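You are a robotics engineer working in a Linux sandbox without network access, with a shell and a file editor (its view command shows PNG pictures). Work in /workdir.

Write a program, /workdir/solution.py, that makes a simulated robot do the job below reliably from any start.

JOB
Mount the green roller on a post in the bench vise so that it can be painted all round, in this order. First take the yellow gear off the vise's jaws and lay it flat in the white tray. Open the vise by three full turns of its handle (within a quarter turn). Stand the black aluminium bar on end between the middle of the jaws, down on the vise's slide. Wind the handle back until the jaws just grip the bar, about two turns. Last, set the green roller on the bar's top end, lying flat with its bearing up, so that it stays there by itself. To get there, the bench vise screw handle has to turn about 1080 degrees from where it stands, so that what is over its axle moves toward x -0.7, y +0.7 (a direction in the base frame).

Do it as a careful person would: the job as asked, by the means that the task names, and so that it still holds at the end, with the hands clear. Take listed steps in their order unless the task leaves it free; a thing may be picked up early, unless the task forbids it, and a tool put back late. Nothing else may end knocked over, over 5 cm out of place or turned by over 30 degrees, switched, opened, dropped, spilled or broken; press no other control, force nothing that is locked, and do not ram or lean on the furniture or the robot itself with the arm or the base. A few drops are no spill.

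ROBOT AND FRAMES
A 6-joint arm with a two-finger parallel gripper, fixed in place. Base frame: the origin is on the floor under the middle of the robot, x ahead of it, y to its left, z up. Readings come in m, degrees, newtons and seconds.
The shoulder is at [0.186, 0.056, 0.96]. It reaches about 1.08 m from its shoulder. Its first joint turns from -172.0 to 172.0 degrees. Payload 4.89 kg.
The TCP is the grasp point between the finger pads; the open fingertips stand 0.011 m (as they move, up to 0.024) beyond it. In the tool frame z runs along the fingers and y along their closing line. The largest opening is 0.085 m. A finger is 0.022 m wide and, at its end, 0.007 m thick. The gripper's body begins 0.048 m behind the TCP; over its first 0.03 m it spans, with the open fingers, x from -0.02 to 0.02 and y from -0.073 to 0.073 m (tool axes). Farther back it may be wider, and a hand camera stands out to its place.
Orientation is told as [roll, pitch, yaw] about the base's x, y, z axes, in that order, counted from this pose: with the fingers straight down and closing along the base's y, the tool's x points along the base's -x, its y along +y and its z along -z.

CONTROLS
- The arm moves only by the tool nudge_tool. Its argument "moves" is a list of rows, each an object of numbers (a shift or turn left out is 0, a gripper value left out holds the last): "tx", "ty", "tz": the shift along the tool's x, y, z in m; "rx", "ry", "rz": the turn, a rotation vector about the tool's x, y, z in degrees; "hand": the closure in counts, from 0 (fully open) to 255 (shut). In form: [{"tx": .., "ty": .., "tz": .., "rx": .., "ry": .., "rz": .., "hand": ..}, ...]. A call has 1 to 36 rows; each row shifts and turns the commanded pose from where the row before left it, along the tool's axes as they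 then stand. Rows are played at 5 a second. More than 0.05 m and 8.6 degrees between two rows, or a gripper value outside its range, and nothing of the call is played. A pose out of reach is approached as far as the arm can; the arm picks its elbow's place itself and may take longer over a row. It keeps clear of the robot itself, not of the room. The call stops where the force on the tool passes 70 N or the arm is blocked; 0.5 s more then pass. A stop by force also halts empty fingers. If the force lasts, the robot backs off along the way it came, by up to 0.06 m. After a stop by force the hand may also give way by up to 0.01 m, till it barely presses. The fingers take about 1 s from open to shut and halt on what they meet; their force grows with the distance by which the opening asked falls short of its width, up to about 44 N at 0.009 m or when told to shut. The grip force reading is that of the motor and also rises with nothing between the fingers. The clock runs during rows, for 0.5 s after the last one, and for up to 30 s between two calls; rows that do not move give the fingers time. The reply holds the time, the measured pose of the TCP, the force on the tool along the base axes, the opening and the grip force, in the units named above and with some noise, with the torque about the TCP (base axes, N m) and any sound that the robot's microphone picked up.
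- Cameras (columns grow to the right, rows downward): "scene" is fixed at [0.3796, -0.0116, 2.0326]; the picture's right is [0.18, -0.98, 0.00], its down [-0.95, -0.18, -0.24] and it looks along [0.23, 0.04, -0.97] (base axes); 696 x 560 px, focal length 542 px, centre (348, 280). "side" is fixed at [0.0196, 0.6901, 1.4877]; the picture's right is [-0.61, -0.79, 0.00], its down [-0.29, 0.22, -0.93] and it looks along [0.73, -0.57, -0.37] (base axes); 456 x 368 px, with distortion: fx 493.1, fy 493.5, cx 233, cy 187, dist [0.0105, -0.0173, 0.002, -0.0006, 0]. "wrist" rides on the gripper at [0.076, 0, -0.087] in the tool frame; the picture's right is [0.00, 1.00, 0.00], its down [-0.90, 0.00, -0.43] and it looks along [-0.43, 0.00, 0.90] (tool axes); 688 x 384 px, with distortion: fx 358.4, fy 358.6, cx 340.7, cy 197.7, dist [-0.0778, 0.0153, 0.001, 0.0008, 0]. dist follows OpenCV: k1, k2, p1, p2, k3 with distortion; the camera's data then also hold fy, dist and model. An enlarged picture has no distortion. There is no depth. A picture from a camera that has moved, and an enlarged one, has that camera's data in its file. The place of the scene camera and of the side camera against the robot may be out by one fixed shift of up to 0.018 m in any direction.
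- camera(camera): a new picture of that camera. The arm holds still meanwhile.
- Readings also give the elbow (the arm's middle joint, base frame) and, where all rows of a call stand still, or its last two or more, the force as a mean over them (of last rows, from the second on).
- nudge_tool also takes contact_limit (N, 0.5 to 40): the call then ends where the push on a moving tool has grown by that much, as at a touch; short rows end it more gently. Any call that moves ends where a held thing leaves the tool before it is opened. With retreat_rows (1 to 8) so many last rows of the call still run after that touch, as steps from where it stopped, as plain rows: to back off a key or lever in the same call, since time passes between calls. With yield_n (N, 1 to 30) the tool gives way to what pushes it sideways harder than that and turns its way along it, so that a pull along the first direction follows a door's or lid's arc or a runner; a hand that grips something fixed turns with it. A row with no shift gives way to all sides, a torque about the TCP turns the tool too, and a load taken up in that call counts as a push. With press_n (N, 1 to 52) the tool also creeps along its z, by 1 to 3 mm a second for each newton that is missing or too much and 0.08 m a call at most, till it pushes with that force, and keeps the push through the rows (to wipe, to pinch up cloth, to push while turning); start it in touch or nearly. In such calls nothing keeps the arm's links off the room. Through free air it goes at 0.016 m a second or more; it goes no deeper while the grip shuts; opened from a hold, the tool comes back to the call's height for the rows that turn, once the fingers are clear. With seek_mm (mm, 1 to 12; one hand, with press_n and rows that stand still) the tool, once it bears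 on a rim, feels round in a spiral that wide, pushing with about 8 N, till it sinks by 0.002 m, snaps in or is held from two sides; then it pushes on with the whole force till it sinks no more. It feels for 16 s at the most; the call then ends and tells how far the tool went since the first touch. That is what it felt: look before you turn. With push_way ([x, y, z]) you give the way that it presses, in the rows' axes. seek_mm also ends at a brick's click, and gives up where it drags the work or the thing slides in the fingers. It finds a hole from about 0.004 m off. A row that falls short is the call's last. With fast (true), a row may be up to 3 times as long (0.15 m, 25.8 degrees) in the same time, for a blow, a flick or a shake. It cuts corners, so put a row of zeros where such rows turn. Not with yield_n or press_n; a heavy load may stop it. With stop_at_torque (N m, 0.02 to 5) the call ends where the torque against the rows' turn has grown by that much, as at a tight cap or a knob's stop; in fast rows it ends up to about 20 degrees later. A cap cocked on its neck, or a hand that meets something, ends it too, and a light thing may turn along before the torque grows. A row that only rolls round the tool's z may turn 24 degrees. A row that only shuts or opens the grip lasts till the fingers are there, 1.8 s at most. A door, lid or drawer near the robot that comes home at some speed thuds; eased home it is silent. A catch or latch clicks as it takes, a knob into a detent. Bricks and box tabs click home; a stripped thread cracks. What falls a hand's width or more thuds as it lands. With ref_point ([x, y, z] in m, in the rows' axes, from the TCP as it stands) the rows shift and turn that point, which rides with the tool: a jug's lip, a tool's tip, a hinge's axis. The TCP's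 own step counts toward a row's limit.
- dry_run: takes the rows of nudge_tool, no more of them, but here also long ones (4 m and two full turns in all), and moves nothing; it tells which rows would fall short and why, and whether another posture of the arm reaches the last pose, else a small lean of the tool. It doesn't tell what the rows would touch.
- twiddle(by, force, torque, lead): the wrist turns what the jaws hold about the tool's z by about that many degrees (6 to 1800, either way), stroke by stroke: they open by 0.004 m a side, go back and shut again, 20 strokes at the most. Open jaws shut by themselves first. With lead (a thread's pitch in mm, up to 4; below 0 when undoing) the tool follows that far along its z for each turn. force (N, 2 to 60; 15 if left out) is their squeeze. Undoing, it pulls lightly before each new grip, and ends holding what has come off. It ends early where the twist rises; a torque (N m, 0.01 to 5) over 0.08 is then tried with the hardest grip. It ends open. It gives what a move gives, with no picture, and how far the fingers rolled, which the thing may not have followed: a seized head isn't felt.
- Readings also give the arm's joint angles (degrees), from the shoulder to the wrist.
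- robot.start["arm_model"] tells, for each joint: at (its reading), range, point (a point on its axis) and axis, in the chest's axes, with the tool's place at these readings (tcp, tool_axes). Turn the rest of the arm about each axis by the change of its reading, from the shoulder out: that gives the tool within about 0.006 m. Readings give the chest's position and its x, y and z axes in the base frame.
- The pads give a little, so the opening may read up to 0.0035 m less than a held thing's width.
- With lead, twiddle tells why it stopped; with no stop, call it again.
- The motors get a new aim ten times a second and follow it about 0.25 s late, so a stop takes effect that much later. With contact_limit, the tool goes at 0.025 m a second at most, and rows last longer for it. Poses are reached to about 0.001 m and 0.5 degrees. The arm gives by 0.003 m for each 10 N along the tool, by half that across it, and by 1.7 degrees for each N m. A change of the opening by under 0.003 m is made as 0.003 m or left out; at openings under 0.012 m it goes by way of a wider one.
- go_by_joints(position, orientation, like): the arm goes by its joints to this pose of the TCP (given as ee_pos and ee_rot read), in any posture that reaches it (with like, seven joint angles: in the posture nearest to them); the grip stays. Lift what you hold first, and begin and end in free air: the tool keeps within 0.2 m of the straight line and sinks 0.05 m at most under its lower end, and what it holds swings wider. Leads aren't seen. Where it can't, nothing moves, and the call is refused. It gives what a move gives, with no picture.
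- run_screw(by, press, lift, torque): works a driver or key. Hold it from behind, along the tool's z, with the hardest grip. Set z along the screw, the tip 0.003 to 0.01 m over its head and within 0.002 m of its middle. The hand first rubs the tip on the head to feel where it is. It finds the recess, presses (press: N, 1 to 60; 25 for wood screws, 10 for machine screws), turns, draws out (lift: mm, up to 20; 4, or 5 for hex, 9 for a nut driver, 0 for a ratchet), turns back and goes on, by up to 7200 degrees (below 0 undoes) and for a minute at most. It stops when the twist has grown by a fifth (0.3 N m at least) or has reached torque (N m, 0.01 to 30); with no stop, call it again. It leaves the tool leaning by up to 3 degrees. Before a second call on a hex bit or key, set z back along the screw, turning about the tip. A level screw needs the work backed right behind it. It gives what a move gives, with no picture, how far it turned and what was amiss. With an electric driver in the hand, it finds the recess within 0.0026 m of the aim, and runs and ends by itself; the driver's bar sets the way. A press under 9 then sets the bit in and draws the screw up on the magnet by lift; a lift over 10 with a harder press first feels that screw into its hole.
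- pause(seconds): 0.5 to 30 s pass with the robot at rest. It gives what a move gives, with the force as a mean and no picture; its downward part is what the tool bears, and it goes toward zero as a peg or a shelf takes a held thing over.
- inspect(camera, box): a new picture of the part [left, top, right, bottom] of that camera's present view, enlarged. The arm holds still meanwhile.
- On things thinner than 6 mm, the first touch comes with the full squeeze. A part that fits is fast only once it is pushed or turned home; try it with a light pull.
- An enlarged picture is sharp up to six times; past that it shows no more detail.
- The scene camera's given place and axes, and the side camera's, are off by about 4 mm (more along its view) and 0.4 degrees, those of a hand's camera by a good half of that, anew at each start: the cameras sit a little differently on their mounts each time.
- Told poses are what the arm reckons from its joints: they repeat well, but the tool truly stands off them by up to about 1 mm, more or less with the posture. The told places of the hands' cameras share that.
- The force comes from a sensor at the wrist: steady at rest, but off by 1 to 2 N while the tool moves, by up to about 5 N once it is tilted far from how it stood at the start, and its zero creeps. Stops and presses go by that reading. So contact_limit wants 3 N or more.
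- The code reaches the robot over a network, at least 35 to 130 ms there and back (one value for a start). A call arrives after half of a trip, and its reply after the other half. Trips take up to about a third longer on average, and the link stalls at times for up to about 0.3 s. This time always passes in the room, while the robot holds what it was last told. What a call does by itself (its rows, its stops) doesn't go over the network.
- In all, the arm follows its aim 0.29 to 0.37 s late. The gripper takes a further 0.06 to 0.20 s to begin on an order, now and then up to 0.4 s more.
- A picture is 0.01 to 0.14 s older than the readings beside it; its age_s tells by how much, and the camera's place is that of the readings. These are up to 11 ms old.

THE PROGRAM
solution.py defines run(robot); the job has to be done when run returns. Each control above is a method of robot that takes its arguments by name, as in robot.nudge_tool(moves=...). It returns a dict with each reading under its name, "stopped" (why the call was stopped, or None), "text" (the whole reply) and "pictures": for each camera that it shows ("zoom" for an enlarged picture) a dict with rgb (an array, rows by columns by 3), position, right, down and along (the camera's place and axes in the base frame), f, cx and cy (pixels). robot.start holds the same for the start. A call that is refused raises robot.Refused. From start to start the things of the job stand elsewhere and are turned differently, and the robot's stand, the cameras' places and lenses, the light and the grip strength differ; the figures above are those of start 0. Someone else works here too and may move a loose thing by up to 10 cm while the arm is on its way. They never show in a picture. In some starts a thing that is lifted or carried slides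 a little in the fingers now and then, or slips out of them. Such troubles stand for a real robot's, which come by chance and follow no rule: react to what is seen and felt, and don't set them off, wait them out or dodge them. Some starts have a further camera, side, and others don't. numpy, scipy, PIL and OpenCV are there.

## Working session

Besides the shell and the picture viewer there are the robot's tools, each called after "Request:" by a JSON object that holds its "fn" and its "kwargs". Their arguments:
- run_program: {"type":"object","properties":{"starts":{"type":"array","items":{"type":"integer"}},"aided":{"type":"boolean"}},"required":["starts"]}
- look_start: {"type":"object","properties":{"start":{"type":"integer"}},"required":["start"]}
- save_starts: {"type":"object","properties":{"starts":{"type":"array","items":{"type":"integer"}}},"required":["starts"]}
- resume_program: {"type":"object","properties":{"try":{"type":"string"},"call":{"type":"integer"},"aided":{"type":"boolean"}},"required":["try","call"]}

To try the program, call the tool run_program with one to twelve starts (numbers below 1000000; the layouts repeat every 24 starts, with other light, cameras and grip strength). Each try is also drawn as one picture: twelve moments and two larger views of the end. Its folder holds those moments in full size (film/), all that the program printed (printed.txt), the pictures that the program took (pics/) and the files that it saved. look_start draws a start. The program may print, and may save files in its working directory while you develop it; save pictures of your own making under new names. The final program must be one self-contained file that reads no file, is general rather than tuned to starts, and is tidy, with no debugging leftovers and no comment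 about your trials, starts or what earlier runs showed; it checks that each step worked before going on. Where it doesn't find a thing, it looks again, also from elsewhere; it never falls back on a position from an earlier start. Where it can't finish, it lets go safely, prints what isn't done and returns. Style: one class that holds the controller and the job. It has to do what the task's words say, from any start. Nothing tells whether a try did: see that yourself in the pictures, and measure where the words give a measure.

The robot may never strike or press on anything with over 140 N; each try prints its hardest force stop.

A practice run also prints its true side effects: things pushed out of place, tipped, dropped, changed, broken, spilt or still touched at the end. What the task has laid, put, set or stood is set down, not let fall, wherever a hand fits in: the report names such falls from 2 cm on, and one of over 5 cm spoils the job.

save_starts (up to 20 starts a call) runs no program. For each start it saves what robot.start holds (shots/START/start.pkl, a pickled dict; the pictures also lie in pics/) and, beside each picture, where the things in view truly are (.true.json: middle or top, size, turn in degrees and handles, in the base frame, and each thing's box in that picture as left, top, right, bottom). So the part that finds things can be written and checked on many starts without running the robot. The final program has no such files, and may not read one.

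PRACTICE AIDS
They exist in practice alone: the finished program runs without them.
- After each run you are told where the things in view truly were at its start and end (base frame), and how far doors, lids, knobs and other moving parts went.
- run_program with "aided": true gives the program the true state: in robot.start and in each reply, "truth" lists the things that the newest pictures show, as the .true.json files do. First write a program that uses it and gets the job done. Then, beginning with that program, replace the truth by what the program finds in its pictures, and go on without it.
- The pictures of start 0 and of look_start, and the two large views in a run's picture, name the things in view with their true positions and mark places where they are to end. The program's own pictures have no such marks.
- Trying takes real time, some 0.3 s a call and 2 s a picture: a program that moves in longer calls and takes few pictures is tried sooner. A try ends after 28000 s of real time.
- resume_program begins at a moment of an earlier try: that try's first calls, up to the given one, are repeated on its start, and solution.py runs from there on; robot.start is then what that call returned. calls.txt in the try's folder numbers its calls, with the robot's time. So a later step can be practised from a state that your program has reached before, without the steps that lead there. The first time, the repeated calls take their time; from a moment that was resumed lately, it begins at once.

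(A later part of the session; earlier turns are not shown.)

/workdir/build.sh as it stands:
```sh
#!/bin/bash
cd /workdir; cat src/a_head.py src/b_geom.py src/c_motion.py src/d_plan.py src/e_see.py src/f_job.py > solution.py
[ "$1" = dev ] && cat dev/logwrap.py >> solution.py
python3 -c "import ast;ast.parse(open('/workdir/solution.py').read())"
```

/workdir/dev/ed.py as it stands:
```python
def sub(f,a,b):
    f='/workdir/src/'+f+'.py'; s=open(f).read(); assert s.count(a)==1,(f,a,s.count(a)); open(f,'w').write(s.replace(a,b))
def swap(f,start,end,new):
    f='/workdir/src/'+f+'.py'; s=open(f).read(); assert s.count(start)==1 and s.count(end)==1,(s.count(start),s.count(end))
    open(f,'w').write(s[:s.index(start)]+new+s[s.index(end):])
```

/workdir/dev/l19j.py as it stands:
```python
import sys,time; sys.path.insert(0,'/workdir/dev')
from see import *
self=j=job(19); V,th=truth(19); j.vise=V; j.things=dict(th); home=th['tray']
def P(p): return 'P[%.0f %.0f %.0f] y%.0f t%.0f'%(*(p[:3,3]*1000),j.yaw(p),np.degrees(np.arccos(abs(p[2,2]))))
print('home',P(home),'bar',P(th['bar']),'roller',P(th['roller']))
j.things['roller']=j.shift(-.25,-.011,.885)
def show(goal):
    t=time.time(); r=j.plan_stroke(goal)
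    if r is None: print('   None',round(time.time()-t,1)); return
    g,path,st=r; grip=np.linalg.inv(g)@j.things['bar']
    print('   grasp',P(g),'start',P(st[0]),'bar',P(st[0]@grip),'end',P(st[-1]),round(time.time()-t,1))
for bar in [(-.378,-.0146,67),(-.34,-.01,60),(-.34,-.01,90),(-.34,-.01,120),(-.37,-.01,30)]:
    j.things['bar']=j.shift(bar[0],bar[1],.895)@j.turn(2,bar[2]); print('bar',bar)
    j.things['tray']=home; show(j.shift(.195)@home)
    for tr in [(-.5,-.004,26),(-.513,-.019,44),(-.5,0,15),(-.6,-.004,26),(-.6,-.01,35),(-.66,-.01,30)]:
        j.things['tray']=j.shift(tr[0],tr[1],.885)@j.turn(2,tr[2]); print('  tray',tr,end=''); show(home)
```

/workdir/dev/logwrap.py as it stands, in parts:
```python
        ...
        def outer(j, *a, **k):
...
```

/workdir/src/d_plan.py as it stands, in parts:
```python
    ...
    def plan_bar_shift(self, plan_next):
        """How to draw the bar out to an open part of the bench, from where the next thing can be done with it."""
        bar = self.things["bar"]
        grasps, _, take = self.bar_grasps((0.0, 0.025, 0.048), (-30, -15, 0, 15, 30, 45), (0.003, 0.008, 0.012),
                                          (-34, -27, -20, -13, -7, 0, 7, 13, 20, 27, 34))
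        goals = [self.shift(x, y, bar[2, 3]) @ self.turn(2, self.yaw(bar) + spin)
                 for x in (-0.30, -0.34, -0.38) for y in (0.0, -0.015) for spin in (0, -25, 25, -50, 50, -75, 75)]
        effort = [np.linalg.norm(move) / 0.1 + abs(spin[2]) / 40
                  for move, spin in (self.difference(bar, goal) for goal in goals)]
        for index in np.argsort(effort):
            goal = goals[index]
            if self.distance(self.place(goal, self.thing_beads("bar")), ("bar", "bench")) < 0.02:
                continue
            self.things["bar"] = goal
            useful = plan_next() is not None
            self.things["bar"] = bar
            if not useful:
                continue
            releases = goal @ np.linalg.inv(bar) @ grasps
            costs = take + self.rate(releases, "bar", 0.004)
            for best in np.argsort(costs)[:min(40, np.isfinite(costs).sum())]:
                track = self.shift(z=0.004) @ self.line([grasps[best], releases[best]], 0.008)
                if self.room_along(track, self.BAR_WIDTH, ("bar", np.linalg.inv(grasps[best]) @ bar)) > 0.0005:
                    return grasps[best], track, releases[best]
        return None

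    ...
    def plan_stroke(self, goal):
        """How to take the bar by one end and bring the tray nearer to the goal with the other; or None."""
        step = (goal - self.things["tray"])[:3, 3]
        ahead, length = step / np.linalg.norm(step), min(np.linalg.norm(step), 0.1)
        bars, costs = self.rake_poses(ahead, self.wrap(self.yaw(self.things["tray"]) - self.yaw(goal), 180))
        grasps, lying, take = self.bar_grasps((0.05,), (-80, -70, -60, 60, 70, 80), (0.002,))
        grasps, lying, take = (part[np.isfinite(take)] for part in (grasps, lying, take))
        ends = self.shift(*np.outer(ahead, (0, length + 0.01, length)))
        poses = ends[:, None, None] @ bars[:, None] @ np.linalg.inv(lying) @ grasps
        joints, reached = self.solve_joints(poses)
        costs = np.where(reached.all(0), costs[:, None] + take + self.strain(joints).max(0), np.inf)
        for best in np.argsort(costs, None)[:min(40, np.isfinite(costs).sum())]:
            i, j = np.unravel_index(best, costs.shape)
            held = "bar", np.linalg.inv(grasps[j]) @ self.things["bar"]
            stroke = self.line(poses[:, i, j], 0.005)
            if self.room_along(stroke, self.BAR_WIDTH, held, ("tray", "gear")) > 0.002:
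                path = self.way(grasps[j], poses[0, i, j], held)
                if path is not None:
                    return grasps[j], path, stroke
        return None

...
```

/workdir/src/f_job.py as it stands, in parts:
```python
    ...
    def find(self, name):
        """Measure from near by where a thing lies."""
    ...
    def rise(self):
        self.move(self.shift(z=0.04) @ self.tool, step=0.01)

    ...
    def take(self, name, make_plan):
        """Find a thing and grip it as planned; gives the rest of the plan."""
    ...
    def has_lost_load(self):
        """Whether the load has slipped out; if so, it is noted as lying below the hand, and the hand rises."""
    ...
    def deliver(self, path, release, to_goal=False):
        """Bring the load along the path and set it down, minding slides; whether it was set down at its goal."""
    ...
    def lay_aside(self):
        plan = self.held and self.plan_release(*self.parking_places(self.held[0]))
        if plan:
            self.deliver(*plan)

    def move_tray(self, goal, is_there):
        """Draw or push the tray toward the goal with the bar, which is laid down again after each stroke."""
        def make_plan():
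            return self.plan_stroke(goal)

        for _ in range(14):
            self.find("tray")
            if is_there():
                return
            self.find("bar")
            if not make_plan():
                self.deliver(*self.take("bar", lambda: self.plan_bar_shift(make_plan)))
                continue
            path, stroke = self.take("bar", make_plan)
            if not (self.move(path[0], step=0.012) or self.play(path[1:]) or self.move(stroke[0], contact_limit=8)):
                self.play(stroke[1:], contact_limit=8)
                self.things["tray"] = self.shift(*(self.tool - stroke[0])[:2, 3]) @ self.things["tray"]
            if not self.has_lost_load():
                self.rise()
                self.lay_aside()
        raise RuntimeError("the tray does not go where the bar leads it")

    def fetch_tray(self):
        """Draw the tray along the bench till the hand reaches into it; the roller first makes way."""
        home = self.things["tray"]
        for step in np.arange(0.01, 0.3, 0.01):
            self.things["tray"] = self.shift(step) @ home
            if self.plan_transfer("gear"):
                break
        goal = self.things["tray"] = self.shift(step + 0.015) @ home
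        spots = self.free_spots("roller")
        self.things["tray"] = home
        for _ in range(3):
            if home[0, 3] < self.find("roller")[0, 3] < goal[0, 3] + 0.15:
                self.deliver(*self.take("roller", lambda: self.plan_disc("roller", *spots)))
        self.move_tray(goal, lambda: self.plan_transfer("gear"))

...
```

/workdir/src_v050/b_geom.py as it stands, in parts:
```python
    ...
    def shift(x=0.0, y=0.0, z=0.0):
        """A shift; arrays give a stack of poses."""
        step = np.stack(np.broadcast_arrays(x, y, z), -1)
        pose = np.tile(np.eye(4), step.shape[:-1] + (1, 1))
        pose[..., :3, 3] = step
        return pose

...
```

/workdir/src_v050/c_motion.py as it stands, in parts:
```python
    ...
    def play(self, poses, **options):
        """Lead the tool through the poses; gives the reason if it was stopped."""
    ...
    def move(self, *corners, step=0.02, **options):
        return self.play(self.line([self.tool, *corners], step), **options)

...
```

```bash
cd /workdir; for r in 051_start67 051_start91 051_start115 051_start139; do echo $r; cut -c1-170 runs/$r/log.txt | grep -E 'find tray|lost|move_tray' | sed -E 's/.*find tray -> P\[(.*) +885\. +\] (y\S+).*/\1 \2/' | uniq | tr '\n' '|'; echo; done; tail -30 runs/051_start91/log.txt | grep -v 'None  (0' | cut -c1-170; grep -E 'STOP' runs/051_start115/log.txt | cut -c1-140 | head -40
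```

```text
051_start67
-689.5   -5.2  y26|-690.4   -5.4  y25|-689.5   -4.6  y26|-596.4  -12.7  y36|-520.9   13.5  y41|-461.2  -20.1  y36|   #132 [291] move_tray P[-444.5   -5.2  885. ] y26 t0.0 fn -> None  (12.8s)|-461.3  -19.8  y36|-514.9   22.5  y34|-603.2    9.6  y14|-683.2  -16.2  y23| #239 [534] move_tray P[-689.5   -5.2  885. ] y26 t0.0 fn -> None  (13.9s)|
051_start91
-690.4   -3.3  y26|-691.4   -3.6  y25|-690.1   -2.9  y26|-601.8   -7.2  y37|-508.6   -4.7  y36|   #107 [234] move_tray P[-445.4   -3.3  885. ] y26 t0.0 fn -> None  (11.3s)|-509.1   -5.4  y36|   #142 [300] has_lost_load -> True  (0.0s)|-509.    -5.2  y35|-536.9   12.7  y42|
051_start115
-691.8   -5.8  y26|-691.9   -5.   y25|-691.6   -5.5  y25|-597.8  -14.6  y37|-504.3  -10.7  y39|   #104 [235] move_tray P[-436.8   -5.8  885. ] y26 t0.0 fn -> None  (10.7s)|-504.4  -10.4  y40|-507.    18.2  y69|-507.9   18.3  y69|-526.8   11.6  y52|-531.9   10.6  y47|-535.7   10.1  y44|-537.6    9.9  y43|-541.7    9.6  y40|-544.7    9.5  y37|-625.5   -8.5  y17|-625.4   -8.   y17|-686.9  -14.2  y14| #388 [860] move_tray P[-691.8   -5.8  885. ] y26 t0.0 fn -> None  (27.6s)|
051_start139
-689.3   -3.4  y26|-690.2   -4.6  y25|-689.1   -3.6  y26|-601.2   -9.4  y37|-506.1   -3.7  y35|   #106 [227] move_tray P[-454.3   -3.4  885. ] y26 t0.0 fn -> None  (10.9s)|-506.3   -3.5  y35|-586.3  -23.5  y23|-587.1  -23.8  y23|   #190 [398] has_lost_load -> True  (0.0s)|-586.8  -23.4  y23|-671.6  -30.   y17|-670.   -30.1  y17|-683.    -5.1  y24| #262 [558] move_tray P[-689.3   -3.4  885. ] y26 t0.0 fn -> None  (18.6s)|
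   #150 [318] plan_stroke P[-690.4   -3.3  885. ] y26 t0.0 -> (P[-374.7  -65.9  908.4] y60 t60.0, arr(28, 4, 4), arr(25, 4, 4))  (0.1s)
       #152 [320] look_at [-0.3431 -0.0111  0.895 ] bar -> wrist tool P[-343.2  -40.3 1063.2] y90 t24.9 (0.0s)
       #152 [320] search bar -> (P[-343.2  -11.1  895. ] y60 t0.0, 0.7282)  (0.4s)
     #152 [320] find bar -> P[-343.2  -11.1  895. ] y60 t0.0  (0.4s)
     #152 [320] plan_stroke P[-690.4   -3.3  885. ] y26 t0.0 -> (P[-374.7  -65.9  908.4] y60 t60.0, arr(28, 4, 4), arr(26, 4, 4))  (0.1s)
       #155 [325] refine bar P[-343.2  -11.1  895. ] y60 t0.0 -> (P[-342.9  -10.6  895. ] y60 t0.0, 0.7024)  (0.1s)
     #155 [325] has_moved bar -> False  (0.1s)
   #157 [330] take bar fn -> (arr(28, 4, 4), arr(26, 4, 4)) grip [20.   0.  61.4] load P[-343.9  -11.5  895.4] y60 t0.1 gap 0.0200 23.4N (0.6s)
   #161 STOP stopped in row 24: the force on the tool changed by as much as was ask [-0.2 -1.2  1.3] 0.02
   #162 [345] plan_release -> (arr(30, 4, 4), P[-430.   -73.2  908.4] y90 t60.0)  (0.0s)
       #166 STOP stopped in row 13: the force on the tool changed by as much as was ask [-0.1  0.4 -0.6] 0.02
     #166 [357] lower P[-430.   -73.2  908.4] y90 t60.0 0.018 -> True dz -1.3 (0.0s)
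   #168 [360] deliver -> False  (0.0s)
     #172 [373] look_at [-0.6108 -0.006   0.885 ] tray -> wrist tool P[-509.3  -64.  1010.6] y150 t57.9 (0.1s)
     #172 [373] search tray -> (P[-537.2   12.5  885. ] y42 t0.0, 0.9469)  (0.9s)
     #174 [375] look_at [-0.5372  0.0125  0.885 ] tray -> wrist tool P[-479.8  -20.1  977.3] y150 t45.0 (0.0s)
     #174 [375] search tray -> (P[-536.9   12.7  885. ] y42 t0.0, 0.9529)  (0.6s)
   #174 [375] find tray -> P[-536.9   12.7  885. ] y42 t0.0  (1.6s)
     #176 [377] look_at [-0.4299 -0.0102  0.894 ] bar -> wrist tool P[-379.3  -40.  1053.9] y150 t35.2 (0.0s)
     #176 [377] search bar -> (P[-430.3   -8.1  895. ] y90 t0.0, 0.7647)  (0.4s)
   #176 [377] find bar -> P[-430.3   -8.1  895. ] y90 t0.0  (0.4s)
   #176 [377] plan_stroke P[-690.4   -3.3  885. ] y26 t0.0 -> (P[-430.8  -71.3  908.4] y90 t60.0, arr(30, 4, 4), arr(26, 4, 4))  (0.1s)
       #178 [379] look_at [-0.4303 -0.0081  0.895 ] bar -> wrist tool P[-383.6  -21.2  998. ] y164 t35.0 (0.0s)
       #178 [379] search bar -> (P[-430.2   -8.2  895. ] y90 t0.0, 0.7134)  (0.3s)
     #178 [379] find bar -> P[-430.2   -8.2  895. ] y90 t0.0  (0.4s)
       #180 [380] look_at [-0.4302 -0.0082  0.895 ] bar -> wrist tool P[-373.8  -22.5 1056.8] y165 t34.9 (0.0s)
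       #180 [380] search bar -> (P[-430.4   -8.4  895. ] y90 t0.0, 0.7222)  (0.4s)
     #180 [380] find bar -> P[-430.4   -8.4  895. ] y90 t0.0  (0.4s)
       #24 STOP stopped in row 12: the force on the tool changed by as much as was ask [ 0.5 -1.7  1.3] 0.0498
         #50 STOP stopped in row 8: the force on the tool changed by as much as was aske [ 0.6 -1.8  1.4] 0.0201
         #51 STOP stopped in row 5: the force on the tool changed by as much as was aske [ 0.8 -1.5  1.5] 0.0201
         #76 STOP stopped in row 11: the force on the tool changed by as much as was ask [ 0.3 -2.3  2.2] 0.0201
         #99 STOP stopped in row 14: the force on the tool changed by as much as was ask [-0.1 -1.9  1.5] 0.0201
     #117 STOP stopped in row 10: the force on the tool changed by as much as was ask [ 1.  -1.3  2.7] 0.0167
     #118 STOP stopped in row 5: the force on the tool changed by as much as was aske [ 1.3 -1.8  2.6] 0.0167
   #140 STOP stopped in row 17: the force on the tool changed by as much as was ask [ 1.3 -1.6  2. ] 0.0201
       #145 STOP stopped in row 13: the force on the tool changed by as much as was ask [ 0.6 -1.5  1.5] 0.0205
       #164 STOP stopped in row 9: the force on the tool changed by as much as was aske [ 0.6 -1.2  1.6] 0.0201
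       #165 STOP stopped in row 5: the force on the tool changed by as much as was aske [ 0.4 -1.4  1.5] 0.0201
   #188 STOP stopped in row 7: the force on the tool changed by as much as was aske [ 0.6 -1.8  0.6] 0.0201
       #193 STOP stopped in row 15: the force on the tool changed by as much as was ask [ 1.8 -1.5  3.6] 0.0201
   #211 STOP stopped in row 5: the force on the tool changed by as much as was aske [ 1.4 -2.7  2.3] 0.0201
       #216 STOP stopped in row 12: the force on the tool changed by as much as was ask [-0.2 -2.   1.2] 0.0201
   #234 STOP stopped in row 5: the force on the tool changed by as much as was aske [ 1.5 -1.8  2.3] 0.0201
       #239 STOP stopped in row 12: the force on the tool changed by as much as was ask [ 0.  -1.8  1.7] 0.0201
   #257 STOP stopped in row 3: the force on the tool changed by as much as was aske [ 1.8 -2.1  2.9] 0.0201
       #262 STOP stopped in row 9: the force on the tool changed by as much as was aske [-0.1 -1.5  1.8] 0.0201
       #263 STOP stopped in row 6: the force on the tool changed by as much as was aske [-0.3 -2.3  1.9] 0.0201
   #283 STOP stopped in row 4: the force on the tool changed by as much as was aske [ 2.  -1.9  2.2] 0.0201
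       #288 STOP stopped in row 11: the force on the tool changed by as much as was ask [ 0.  -2.   1.8] 0.0201
   #308 STOP stopped in row 5: the force on the tool changed by as much as was aske [ 1.7 -2.   2.7] 0.0201
       #313 STOP stopped in row 11: the force on the tool changed by as much as was ask [-0.3 -1.9  2. ] 0.0201
       #336 STOP stopped in row 11: the force on the tool changed by as much as was ask [-0.1 -2.3  2.2] 0.0201
       #354 STOP stopped in row 10: the force on the tool changed by as much as was ask [ 0.5 -2.1  1.2] 0.0201
       #382 STOP stopped in row 9: the force on the tool changed by as much as was aske [ 0.6 -2.4  3.7] 0.0201
       #383 STOP stopped in row 9: the force on the tool changed by as much as was aske [ 0.4 -2.5  2.9] 0.0201
     #420 STOP stopped in row 13: the force on the tool changed by as much as was ask [ 0.  -2.   1.5] 0.0201
     #461 STOP stopped in row 12: the force on the tool changed by as much as was ask [-0.8 -0.5  1.1] 0.0483
```

```bash
cd /workdir && cat > /tmp/e1.py <<'EOF'
import sys; sys.path.insert(0,'/workdir/dev')
from ed import *
sub('d_plan','''        """How to take the bar by one end and bring the tray nearer to the goal with the other; or None."""
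''','''        """How to take the bar by one end and bring the tray nearer to the goal with the other; or None.

        A drawn tray comes corner first, so a draw ends with a sweep to the front that squares it up again.
        """
''')
sub('d_plan','''        ends = self.shift(*np.outer(ahead, (0, length + 0.01, length)))
        poses = ends[:, None, None] @''','''        legs = 0 * ahead, (length + 0.01) * ahead, np.array([0.015, -0.028, 0]) * (ahead[0] > 0), -0.01 * ahead
        poses = self.shift(*np.cumsum(legs, 0).T)[:, None, None] @''')
swap('f_job','    def move_tray(self, goal, is_there):','    def fetch_tray(self):','''    def move_tray(self, goal, is_there):
        """Draw or push the tray toward the goal with the bar, which is laid down again after each stroke."""
        def make_plan():
            direct = self.plan_stroke(goal)
            return (*direct, True) if direct else self.plan_bar_shift(lambda: self.plan_stroke(goal))

        for _ in range(14):
            self.find("tray")
            if is_there():
                return
            path, stroke, direct = self.take("bar", make_plan)
            if not direct:
                self.deliver(path, stroke)
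                continue
            if not (self.move(path[0], step=0.012) or self.play(path[1:]) or self.move(stroke[0], contact_limit=8)):
                self.play(stroke[1:], contact_limit=8)
                self.things["tray"] = self.shift(*(self.tool - stroke[0])[:2, 3]) @ self.things["tray"]
            if not self.has_lost_load():
                self.rise()
                self.lay_aside()
        raise RuntimeError("the tray does not go where the bar leads it")

''')
sub('d_plan','return grasps[best], track, releases[best]','return grasps[best], track, releases[best], False')
EOF
python3 /tmp/e1.py; ./build.sh dev; awk 'length>120' src/*.py; python3 dev/l19j.py | head -9
```

```text
home P[-691 1 885] y-155 t0 bar P[-362 -19 895] y41 t0 roller P[-487 5 885] y-180 t0
bar (-0.378, -0.0146, 67)
   grasp P[-403 -73 908] y67 t60 start P[-573 -61 986] y-40 t80 bar P[-617 -25 956] y140 t40 end P[-463 -89 986] y-40 t80 0.1
  tray (-0.5, -0.004, 26)   grasp P[-403 -73 908] y67 t60 start P[-347 -80 981] y-50 t75 bar P[-382 -38 945] y130 t45 end P[-442 -77 981] y-50 t75 0.1
  tray (-0.513, -0.019, 44)   grasp P[-403 -73 908] y67 t60 start P[-382 -119 981] y-45 t75 bar P[-421 -81 945] y135 t45 end P[-477 -108 981] y-45 t75 0.1
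  tray (-0.5, 0, 15)   grasp P[-403 -73 908] y67 t60 start P[-355 -66 981] y-50 t75 bar P[-390 -25 945] y130 t45 end P[-450 -66 981] y-50 t75 0.1
  tray (-0.6, -0.004, 26)   grasp P[-403 -73 908] y67 t60 start P[-440 -75 981] y-45 t75 bar P[-478 -37 945] y135 t45 end P[-526 -71 981] y-45 t75 0.1
  tray (-0.6, -0.01, 35)   grasp P[-403 -73 908] y67 t60 start P[-450 -101 981] y-40 t75 bar P[-491 -67 945] y140 t45 end P[-536 -91 981] y-40 t75 0.1
  tray (-0.66, -0.01, 30)   grasp P[-403 -73 908] y67 t60 start P[-518 -113 981] y-40 t75 bar P[-560 -78 945] y140 t45 end P[-545 -103 981] y-40 t75 0.1
```

Request:
{"fn": "run_program", "kwargs": {"starts": [67,91,115,139]}}

```text
start 67: the program ran to its end; ended at 758 s after 305 calls; force stops 0; side effects: none; picture: runs/052_start67/film.png
truly, at the start (base frame, m): printed gear middle [0.27, -0.8, 1.051], turned 180.0 degrees; flake tray top [0.964, -0.796, 0.889], turned -65.0 degrees; bench vise screw handle middle [0.186, -0.795, 0.927], turned to 360.0 degrees (shut -1080.0, open 5400.0); profile offcut middle [0.635, -0.776, 0.895], turned -139.0 degrees; printed roller middle [0.76, -0.8, 0.893], turned 180.0 degrees
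truly, at the end (base frame, m): printed gear middle [0.943, -0.799, 0.898], turned -147.0 degrees; flake tray top [0.945, -0.798, 0.889], turned -60.0 degrees; bench vise screw handle middle [0.183, -0.773, 0.932], turned to 690.1 degrees (shut -1080.0, open 5400.0); profile offcut middle [0.263, -0.796, 1.025], turned -90.0 degrees; printed roller middle [0.264, -0.796, 1.093], turned 135.0 degrees; second printed roller bearing middle [0.264, -0.796, 1.104], slid to 0.0 (shut 0.0, open 0.006); bench vise jaw middle [0.29, -0.795, 0.965], slid to 0.0077 (shut -0.012, open 0.06); green-trim printer print button middle [0.421, -1.067, 1.296], slid to -0.0 (shut 0.0, open 0.003); green-trim printer home button middle [0.448, -1.067, 1.296], slid to -0.0 (shut 0.0, open 0.003); green-trim printer unload button middle [0.475, -1.067, 1.296], slid to -0.0 (shut 0.0, open 0.003); green-trim printer load button middle [0.502, -1.067, 1.296], slid to -0.0 (shut 0.0, open 0.003); green-trim printer heat button middle [0.529, -1.067, 1.296], slid to -0.0 (shut 0.0, open 0.003); green-trim printer print head middle [0.545, -1.034, 1.103], slid to 0.0 (shut -0.08, open 0.14); green-trim printer feed tube middle [0.643, -0.993, 1.244]; test cube middle [0.515, -0.975, 0.973], turned -170.0 degrees
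truly, parts that move: bench vise screw handle turns from -1080 (shut) to 5400 (open) degrees: 360 at the start, 360 to 1438.1 on the way, 690.1 at the end; bench vise jaw slides from -12 (shut) to 60 (open) mm: 4 at the start, 4 to 16 on the way, 7.7 at the end; green-trim printer print button slides from 0 (shut) to 3 (open) mm: -0 at the start, -0 to -0 on the way, -0 at the end; green-trim printer home button slides from 0 (shut) to 3 (open) mm: -0 at the start, -0 to -0 on the way, -0 at the end; green-trim printer print head slides from -80 (shut) to 140 (open) mm: 0 at the start, 0 to 0 on the way, 0 at the end; green-trim printer unload button slides from 0 (shut) to 3 (open) mm: -0 at the start, -0 to -0 on the way, -0 at the end; green-trim printer load button slides from 0 (shut) to 3 (open) mm: -0 at the start, -0 to -0 on the way, -0 at the end; green-trim printer bed slides from -20 (shut) to 120 (open) mm: -0 at the start, -0 to -0 on the way, -0 at the end
The roller is mounted on the bar.

start 91: the program ran to its end; ended at 734 s after 314 calls; force stops 0; side effects: none; picture: runs/052_start91/film.png
truly, at the start (base frame, m): printed gear middle [0.27, -0.8, 1.051], turned 180.0 degrees; flake tray top [0.964, -0.796, 0.889], turned -65.0 degrees; bench vise screw handle middle [0.186, -0.795, 0.927], turned to 360.0 degrees (shut -1080.0, open 5400.0); profile offcut middle [0.635, -0.776, 0.895], turned -139.0 degrees; printed roller middle [0.76, -0.8, 0.893], turned 180.0 degrees
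truly, at the end (base frame, m): printed gear middle [0.962, -0.785, 0.898], turned -160.0 degrees; flake tray top [0.963, -0.787, 0.889], turned -70.0 degrees; bench vise screw handle middle [0.183, -0.77, 0.935], turned to 684.9 degrees (shut -1080.0, open 5400.0); profile offcut middle [0.263, -0.791, 1.025], turned 90.0 degrees; printed roller middle [0.262, -0.79, 1.093], turned 142.0 degrees; second printed roller bearing middle [0.262, -0.79, 1.104], slid to 0.0 (shut 0.0, open 0.006); bench vise jaw middle [0.29, -0.795, 0.965], slid to 0.0076 (shut -0.012, open 0.06); green-trim printer print button middle [0.421, -1.067, 1.296], slid to -0.0 (shut 0.0, open 0.003); green-trim printer home button middle [0.448, -1.067, 1.296], slid to -0.0 (shut 0.0, open 0.003); green-trim printer unload button middle [0.475, -1.067, 1.296], slid to -0.0 (shut 0.0, open 0.003); green-trim printer load button middle [0.502, -1.067, 1.296], slid to -0.0 (shut 0.0, open 0.003); green-trim printer heat button middle [0.529, -1.067, 1.296], slid to -0.0 (shut 0.0, open 0.003); green-trim printer print head middle [0.545, -1.034, 1.103], slid to 0.0 (shut -0.08, open 0.14); green-trim printer feed tube middle [0.643, -0.993, 1.244]
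truly, parts that move: bench vise screw handle turns from -1080 (shut) to 5400 (open) degrees: 360 at the start, 360 to 1438.5 on the way, 684.9 at the end; bench vise jaw slides from -12 (shut) to 60 (open) mm: 4 at the start, 4 to 16 on the way, 7.6 at the end; green-trim printer print button slides from 0 (shut) to 3 (open) mm: -0 at the start, -0 to -0 on the way, -0 at the end; green-trim printer home button slides from 0 (shut) to 3 (open) mm: -0 at the start, -0 to -0 on the way, -0 at the end; green-trim printer unload button slides from 0 (shut) to 3 (open) mm: -0 at the start, -0 to -0 on the way, -0 at the end; green-trim printer print head slides from -80 (shut) to 140 (open) mm: 0 at the start, 0 to 0 on the way, 0 at the end; green-trim printer load button slides from 0 (shut) to 3 (open) mm: -0 at the start, -0 to -0 on the way, -0 at the end; green-trim printer heat button slides from 0 (shut) to 3 (open) mm: -0 at the start, -0 to -0 on the way, -0 at the end
The roller is mounted on the bar.

start 115: the program ran to its end; ended at 817 s after 343 calls; force stops 0; side effects: none; picture: runs/052_start115/film.png
truly, at the start (base frame, m): printed gear middle [0.27, -0.8, 1.051], turned 180.0 degrees; flake tray top [0.964, -0.796, 0.889], turned -65.0 degrees; bench vise screw handle middle [0.186, -0.795, 0.927], turned to 360.0 degrees (shut -1080.0, open 5400.0); profile offcut middle [0.635, -0.776, 0.895], turned -139.0 degrees; printed roller middle [0.76, -0.8, 0.893], turned 180.0 degrees
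truly, at the end (base frame, m): printed gear middle [0.942, -0.803, 0.898], turned -98.0 degrees; flake tray top [0.959, -0.798, 0.889], turned -61.0 degrees; bench vise screw handle middle [0.183, -0.77, 0.934], turned to 685.2 degrees (shut -1080.0, open 5400.0); profile offcut middle [0.263, -0.794, 1.025], turned -90.0 degrees; printed roller middle [0.263, -0.794, 1.093], turned 113.0 degrees; second printed roller bearing middle [0.263, -0.794, 1.104], slid to 0.0 (shut 0.0, open 0.006); bench vise jaw middle [0.29, -0.795, 0.965], slid to 0.0076 (shut -0.012, open 0.06); green-trim printer print button middle [0.421, -1.067, 1.296], slid to -0.0 (shut 0.0, open 0.003); green-trim printer home button middle [0.448, -1.067, 1.296], slid to -0.0 (shut 0.0, open 0.003); green-trim printer unload button middle [0.475, -1.067, 1.296], slid to -0.0 (shut 0.0, open 0.003); green-trim printer load button middle [0.502, -1.067, 1.296], slid to -0.0 (shut 0.0, open 0.003); green-trim printer heat button middle [0.529, -1.067, 1.296], slid to -0.0 (shut 0.0, open 0.003); green-trim printer print head middle [0.545, -1.034, 1.103], slid to 0.0 (shut -0.08, open 0.14); green-trim printer feed tube middle [0.643, -0.993, 1.244]; test cube middle [0.515, -0.975, 0.973], turned -170.0 degrees
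truly, parts that move: bench vise screw handle turns from -1080 (shut) to 5400 (open) degrees: 360 at the start, 360 to 1438.6 on the way, 685.2 at the end; bench vise jaw slides from -12 (shut) to 60 (open) mm: 4 at the start, 4 to 16 on the way, 7.6 at the end; green-trim printer print button slides from 0 (shut) to 3 (open) mm: -0 at the start, -0 to -0 on the way, -0 at the end; green-trim printer home button slides from 0 (shut) to 3 (open) mm: -0 at the start, -0 to -0 on the way, -0 at the end; green-trim printer print head slides from -80 (shut) to 140 (open) mm: 0 at the start, 0 to 0 on the way, 0 at the end; green-trim printer unload button slides from 0 (shut) to 3 (open) mm: -0 at the start, -0 to -0 on the way, -0 at the end; green-trim printer load button slides from 0 (shut) to 3 (open) mm: -0 at the start, -0 to -0 on the way, -0 at the end; green-trim printer bed slides from -20 (shut) to 120 (open) mm: -0 at the start, -0 to -0 on the way, -0 at the end
The roller is mounted on the bar.

start 139: the program ran to its end; ended at 744 s after 323 calls; force stops 0; side effects: none; picture: runs/052_start139/film.png
truly, at the start (base frame, m): printed gear middle [0.27, -0.8, 1.051], turned -180.0 degrees; flake tray top [0.964, -0.796, 0.889], turned -65.0 degrees; bench vise screw handle middle [0.187, -0.795, 0.927], turned to 360.0 degrees (shut -1080.0, open 5400.0); profile offcut middle [0.635, -0.776, 0.895], turned -139.0 degrees; bench vise jaws top [0.267, -0.795, 0.977], turned -180.0 degrees; printed roller middle [0.76, -0.8, 0.893], turned -180.0 degrees
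truly, at the end (base frame, m): printed gear middle [0.958, -0.786, 0.898], turned -162.0 degrees; flake tray top [0.959, -0.788, 0.889], turned -71.0 degrees; bench vise screw handle middle [0.183, -0.77, 0.935], turned to 684.9 degrees (shut -1080.0, open 5400.0); profile offcut middle [0.263, -0.79, 1.025], turned 90.0 degrees; bench vise jaws top [0.267, -0.795, 0.977], turned -180.0 degrees; printed roller middle [0.263, -0.79, 1.093], turned 134.0 degrees; second printed roller bearing middle [0.263, -0.79, 1.104], slid to 0.0 (shut 0.0, open 0.006); bench vise jaw middle [0.291, -0.795, 0.965], slid to 0.0076 (shut -0.012, open 0.06); green-trim printer print button middle [0.421, -1.067, 1.296], slid to -0.0 (shut 0.0, open 0.003); green-trim printer home button middle [0.448, -1.067, 1.296], slid to -0.0 (shut 0.0, open 0.003); green-trim printer unload button middle [0.475, -1.067, 1.296], slid to -0.0 (shut 0.0, open 0.003); green-trim printer load button middle [0.502, -1.067, 1.296], slid to -0.0 (shut 0.0, open 0.003); green-trim printer heat button middle [0.529, -1.067, 1.296], slid to -0.0 (shut 0.0, open 0.003); green-trim printer print head middle [0.545, -1.034, 1.103], slid to 0.0 (shut -0.08, open 0.14); green-trim printer feed tube middle [0.643, -0.993, 1.244]
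truly, parts that move: bench vise screw handle turns from -1080 (shut) to 5400 (open) degrees: 360 at the start, 360 to 1438.7 on the way, 684.9 at the end; bench vise jaw slides from -12 (shut) to 60 (open) mm: 4 at the start, 4 to 16 on the way, 7.6 at the end; green-trim printer print button slides from 0 (shut) to 3 (open) mm: -0 at the start, -0 to -0 on the way, -0 at the end; green-trim printer home button slides from 0 (shut) to 3 (open) mm: -0 at the start, -0 to -0 on the way, -0 at the end; green-trim printer print head slides from -80 (shut) to 140 (open) mm: 0 at the start, 0 to 0 on the way, 0 at the end; green-trim printer unload button slides from 0 (shut) to 3 (open) mm: -0 at the start, -0 to -0 on the way, -0 at the end; green-trim printer load button slides from 0 (shut) to 3 (open) mm: -0 at the start, -0 to -0 on the way, -0 at the end; green-trim printer heat button slides from 0 (shut) to 3 (open) mm: -0 at the start, -0 to -0 on the way, -0 at the end
The roller is mounted on the bar.
```

```bash
cd /workdir && cp -r src src_v052 2>/dev/null; ls; wc -l src/*.py; cat build.sh
```

```text
build.sh
dev
drop.sh
pics
runs
shots
solution.py
src
src_v015
src_v018
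src_v020
src_v029
src_v031
src_v036
src_v038
src_v045_ferry
src_v048
src_v050
src_v052
start0
summ.py
summ2.py
v
   88 src/a_head.py
  284 src/b_geom.py
   90 src/c_motion.py
  259 src/d_plan.py
  365 src/e_see.py
  416 src/f_job.py
 1502 total
#!/bin/bash
cd /workdir; cat src/a_head.py src/b_geom.py src/c_motion.py src/d_plan.py src/e_see.py src/f_job.py > solution.py
[ "$1" = dev ] && cat dev/logwrap.py >> solution.py
python3 -c "import ast;ast.parse(open('/workdir/solution.py').read())"
```

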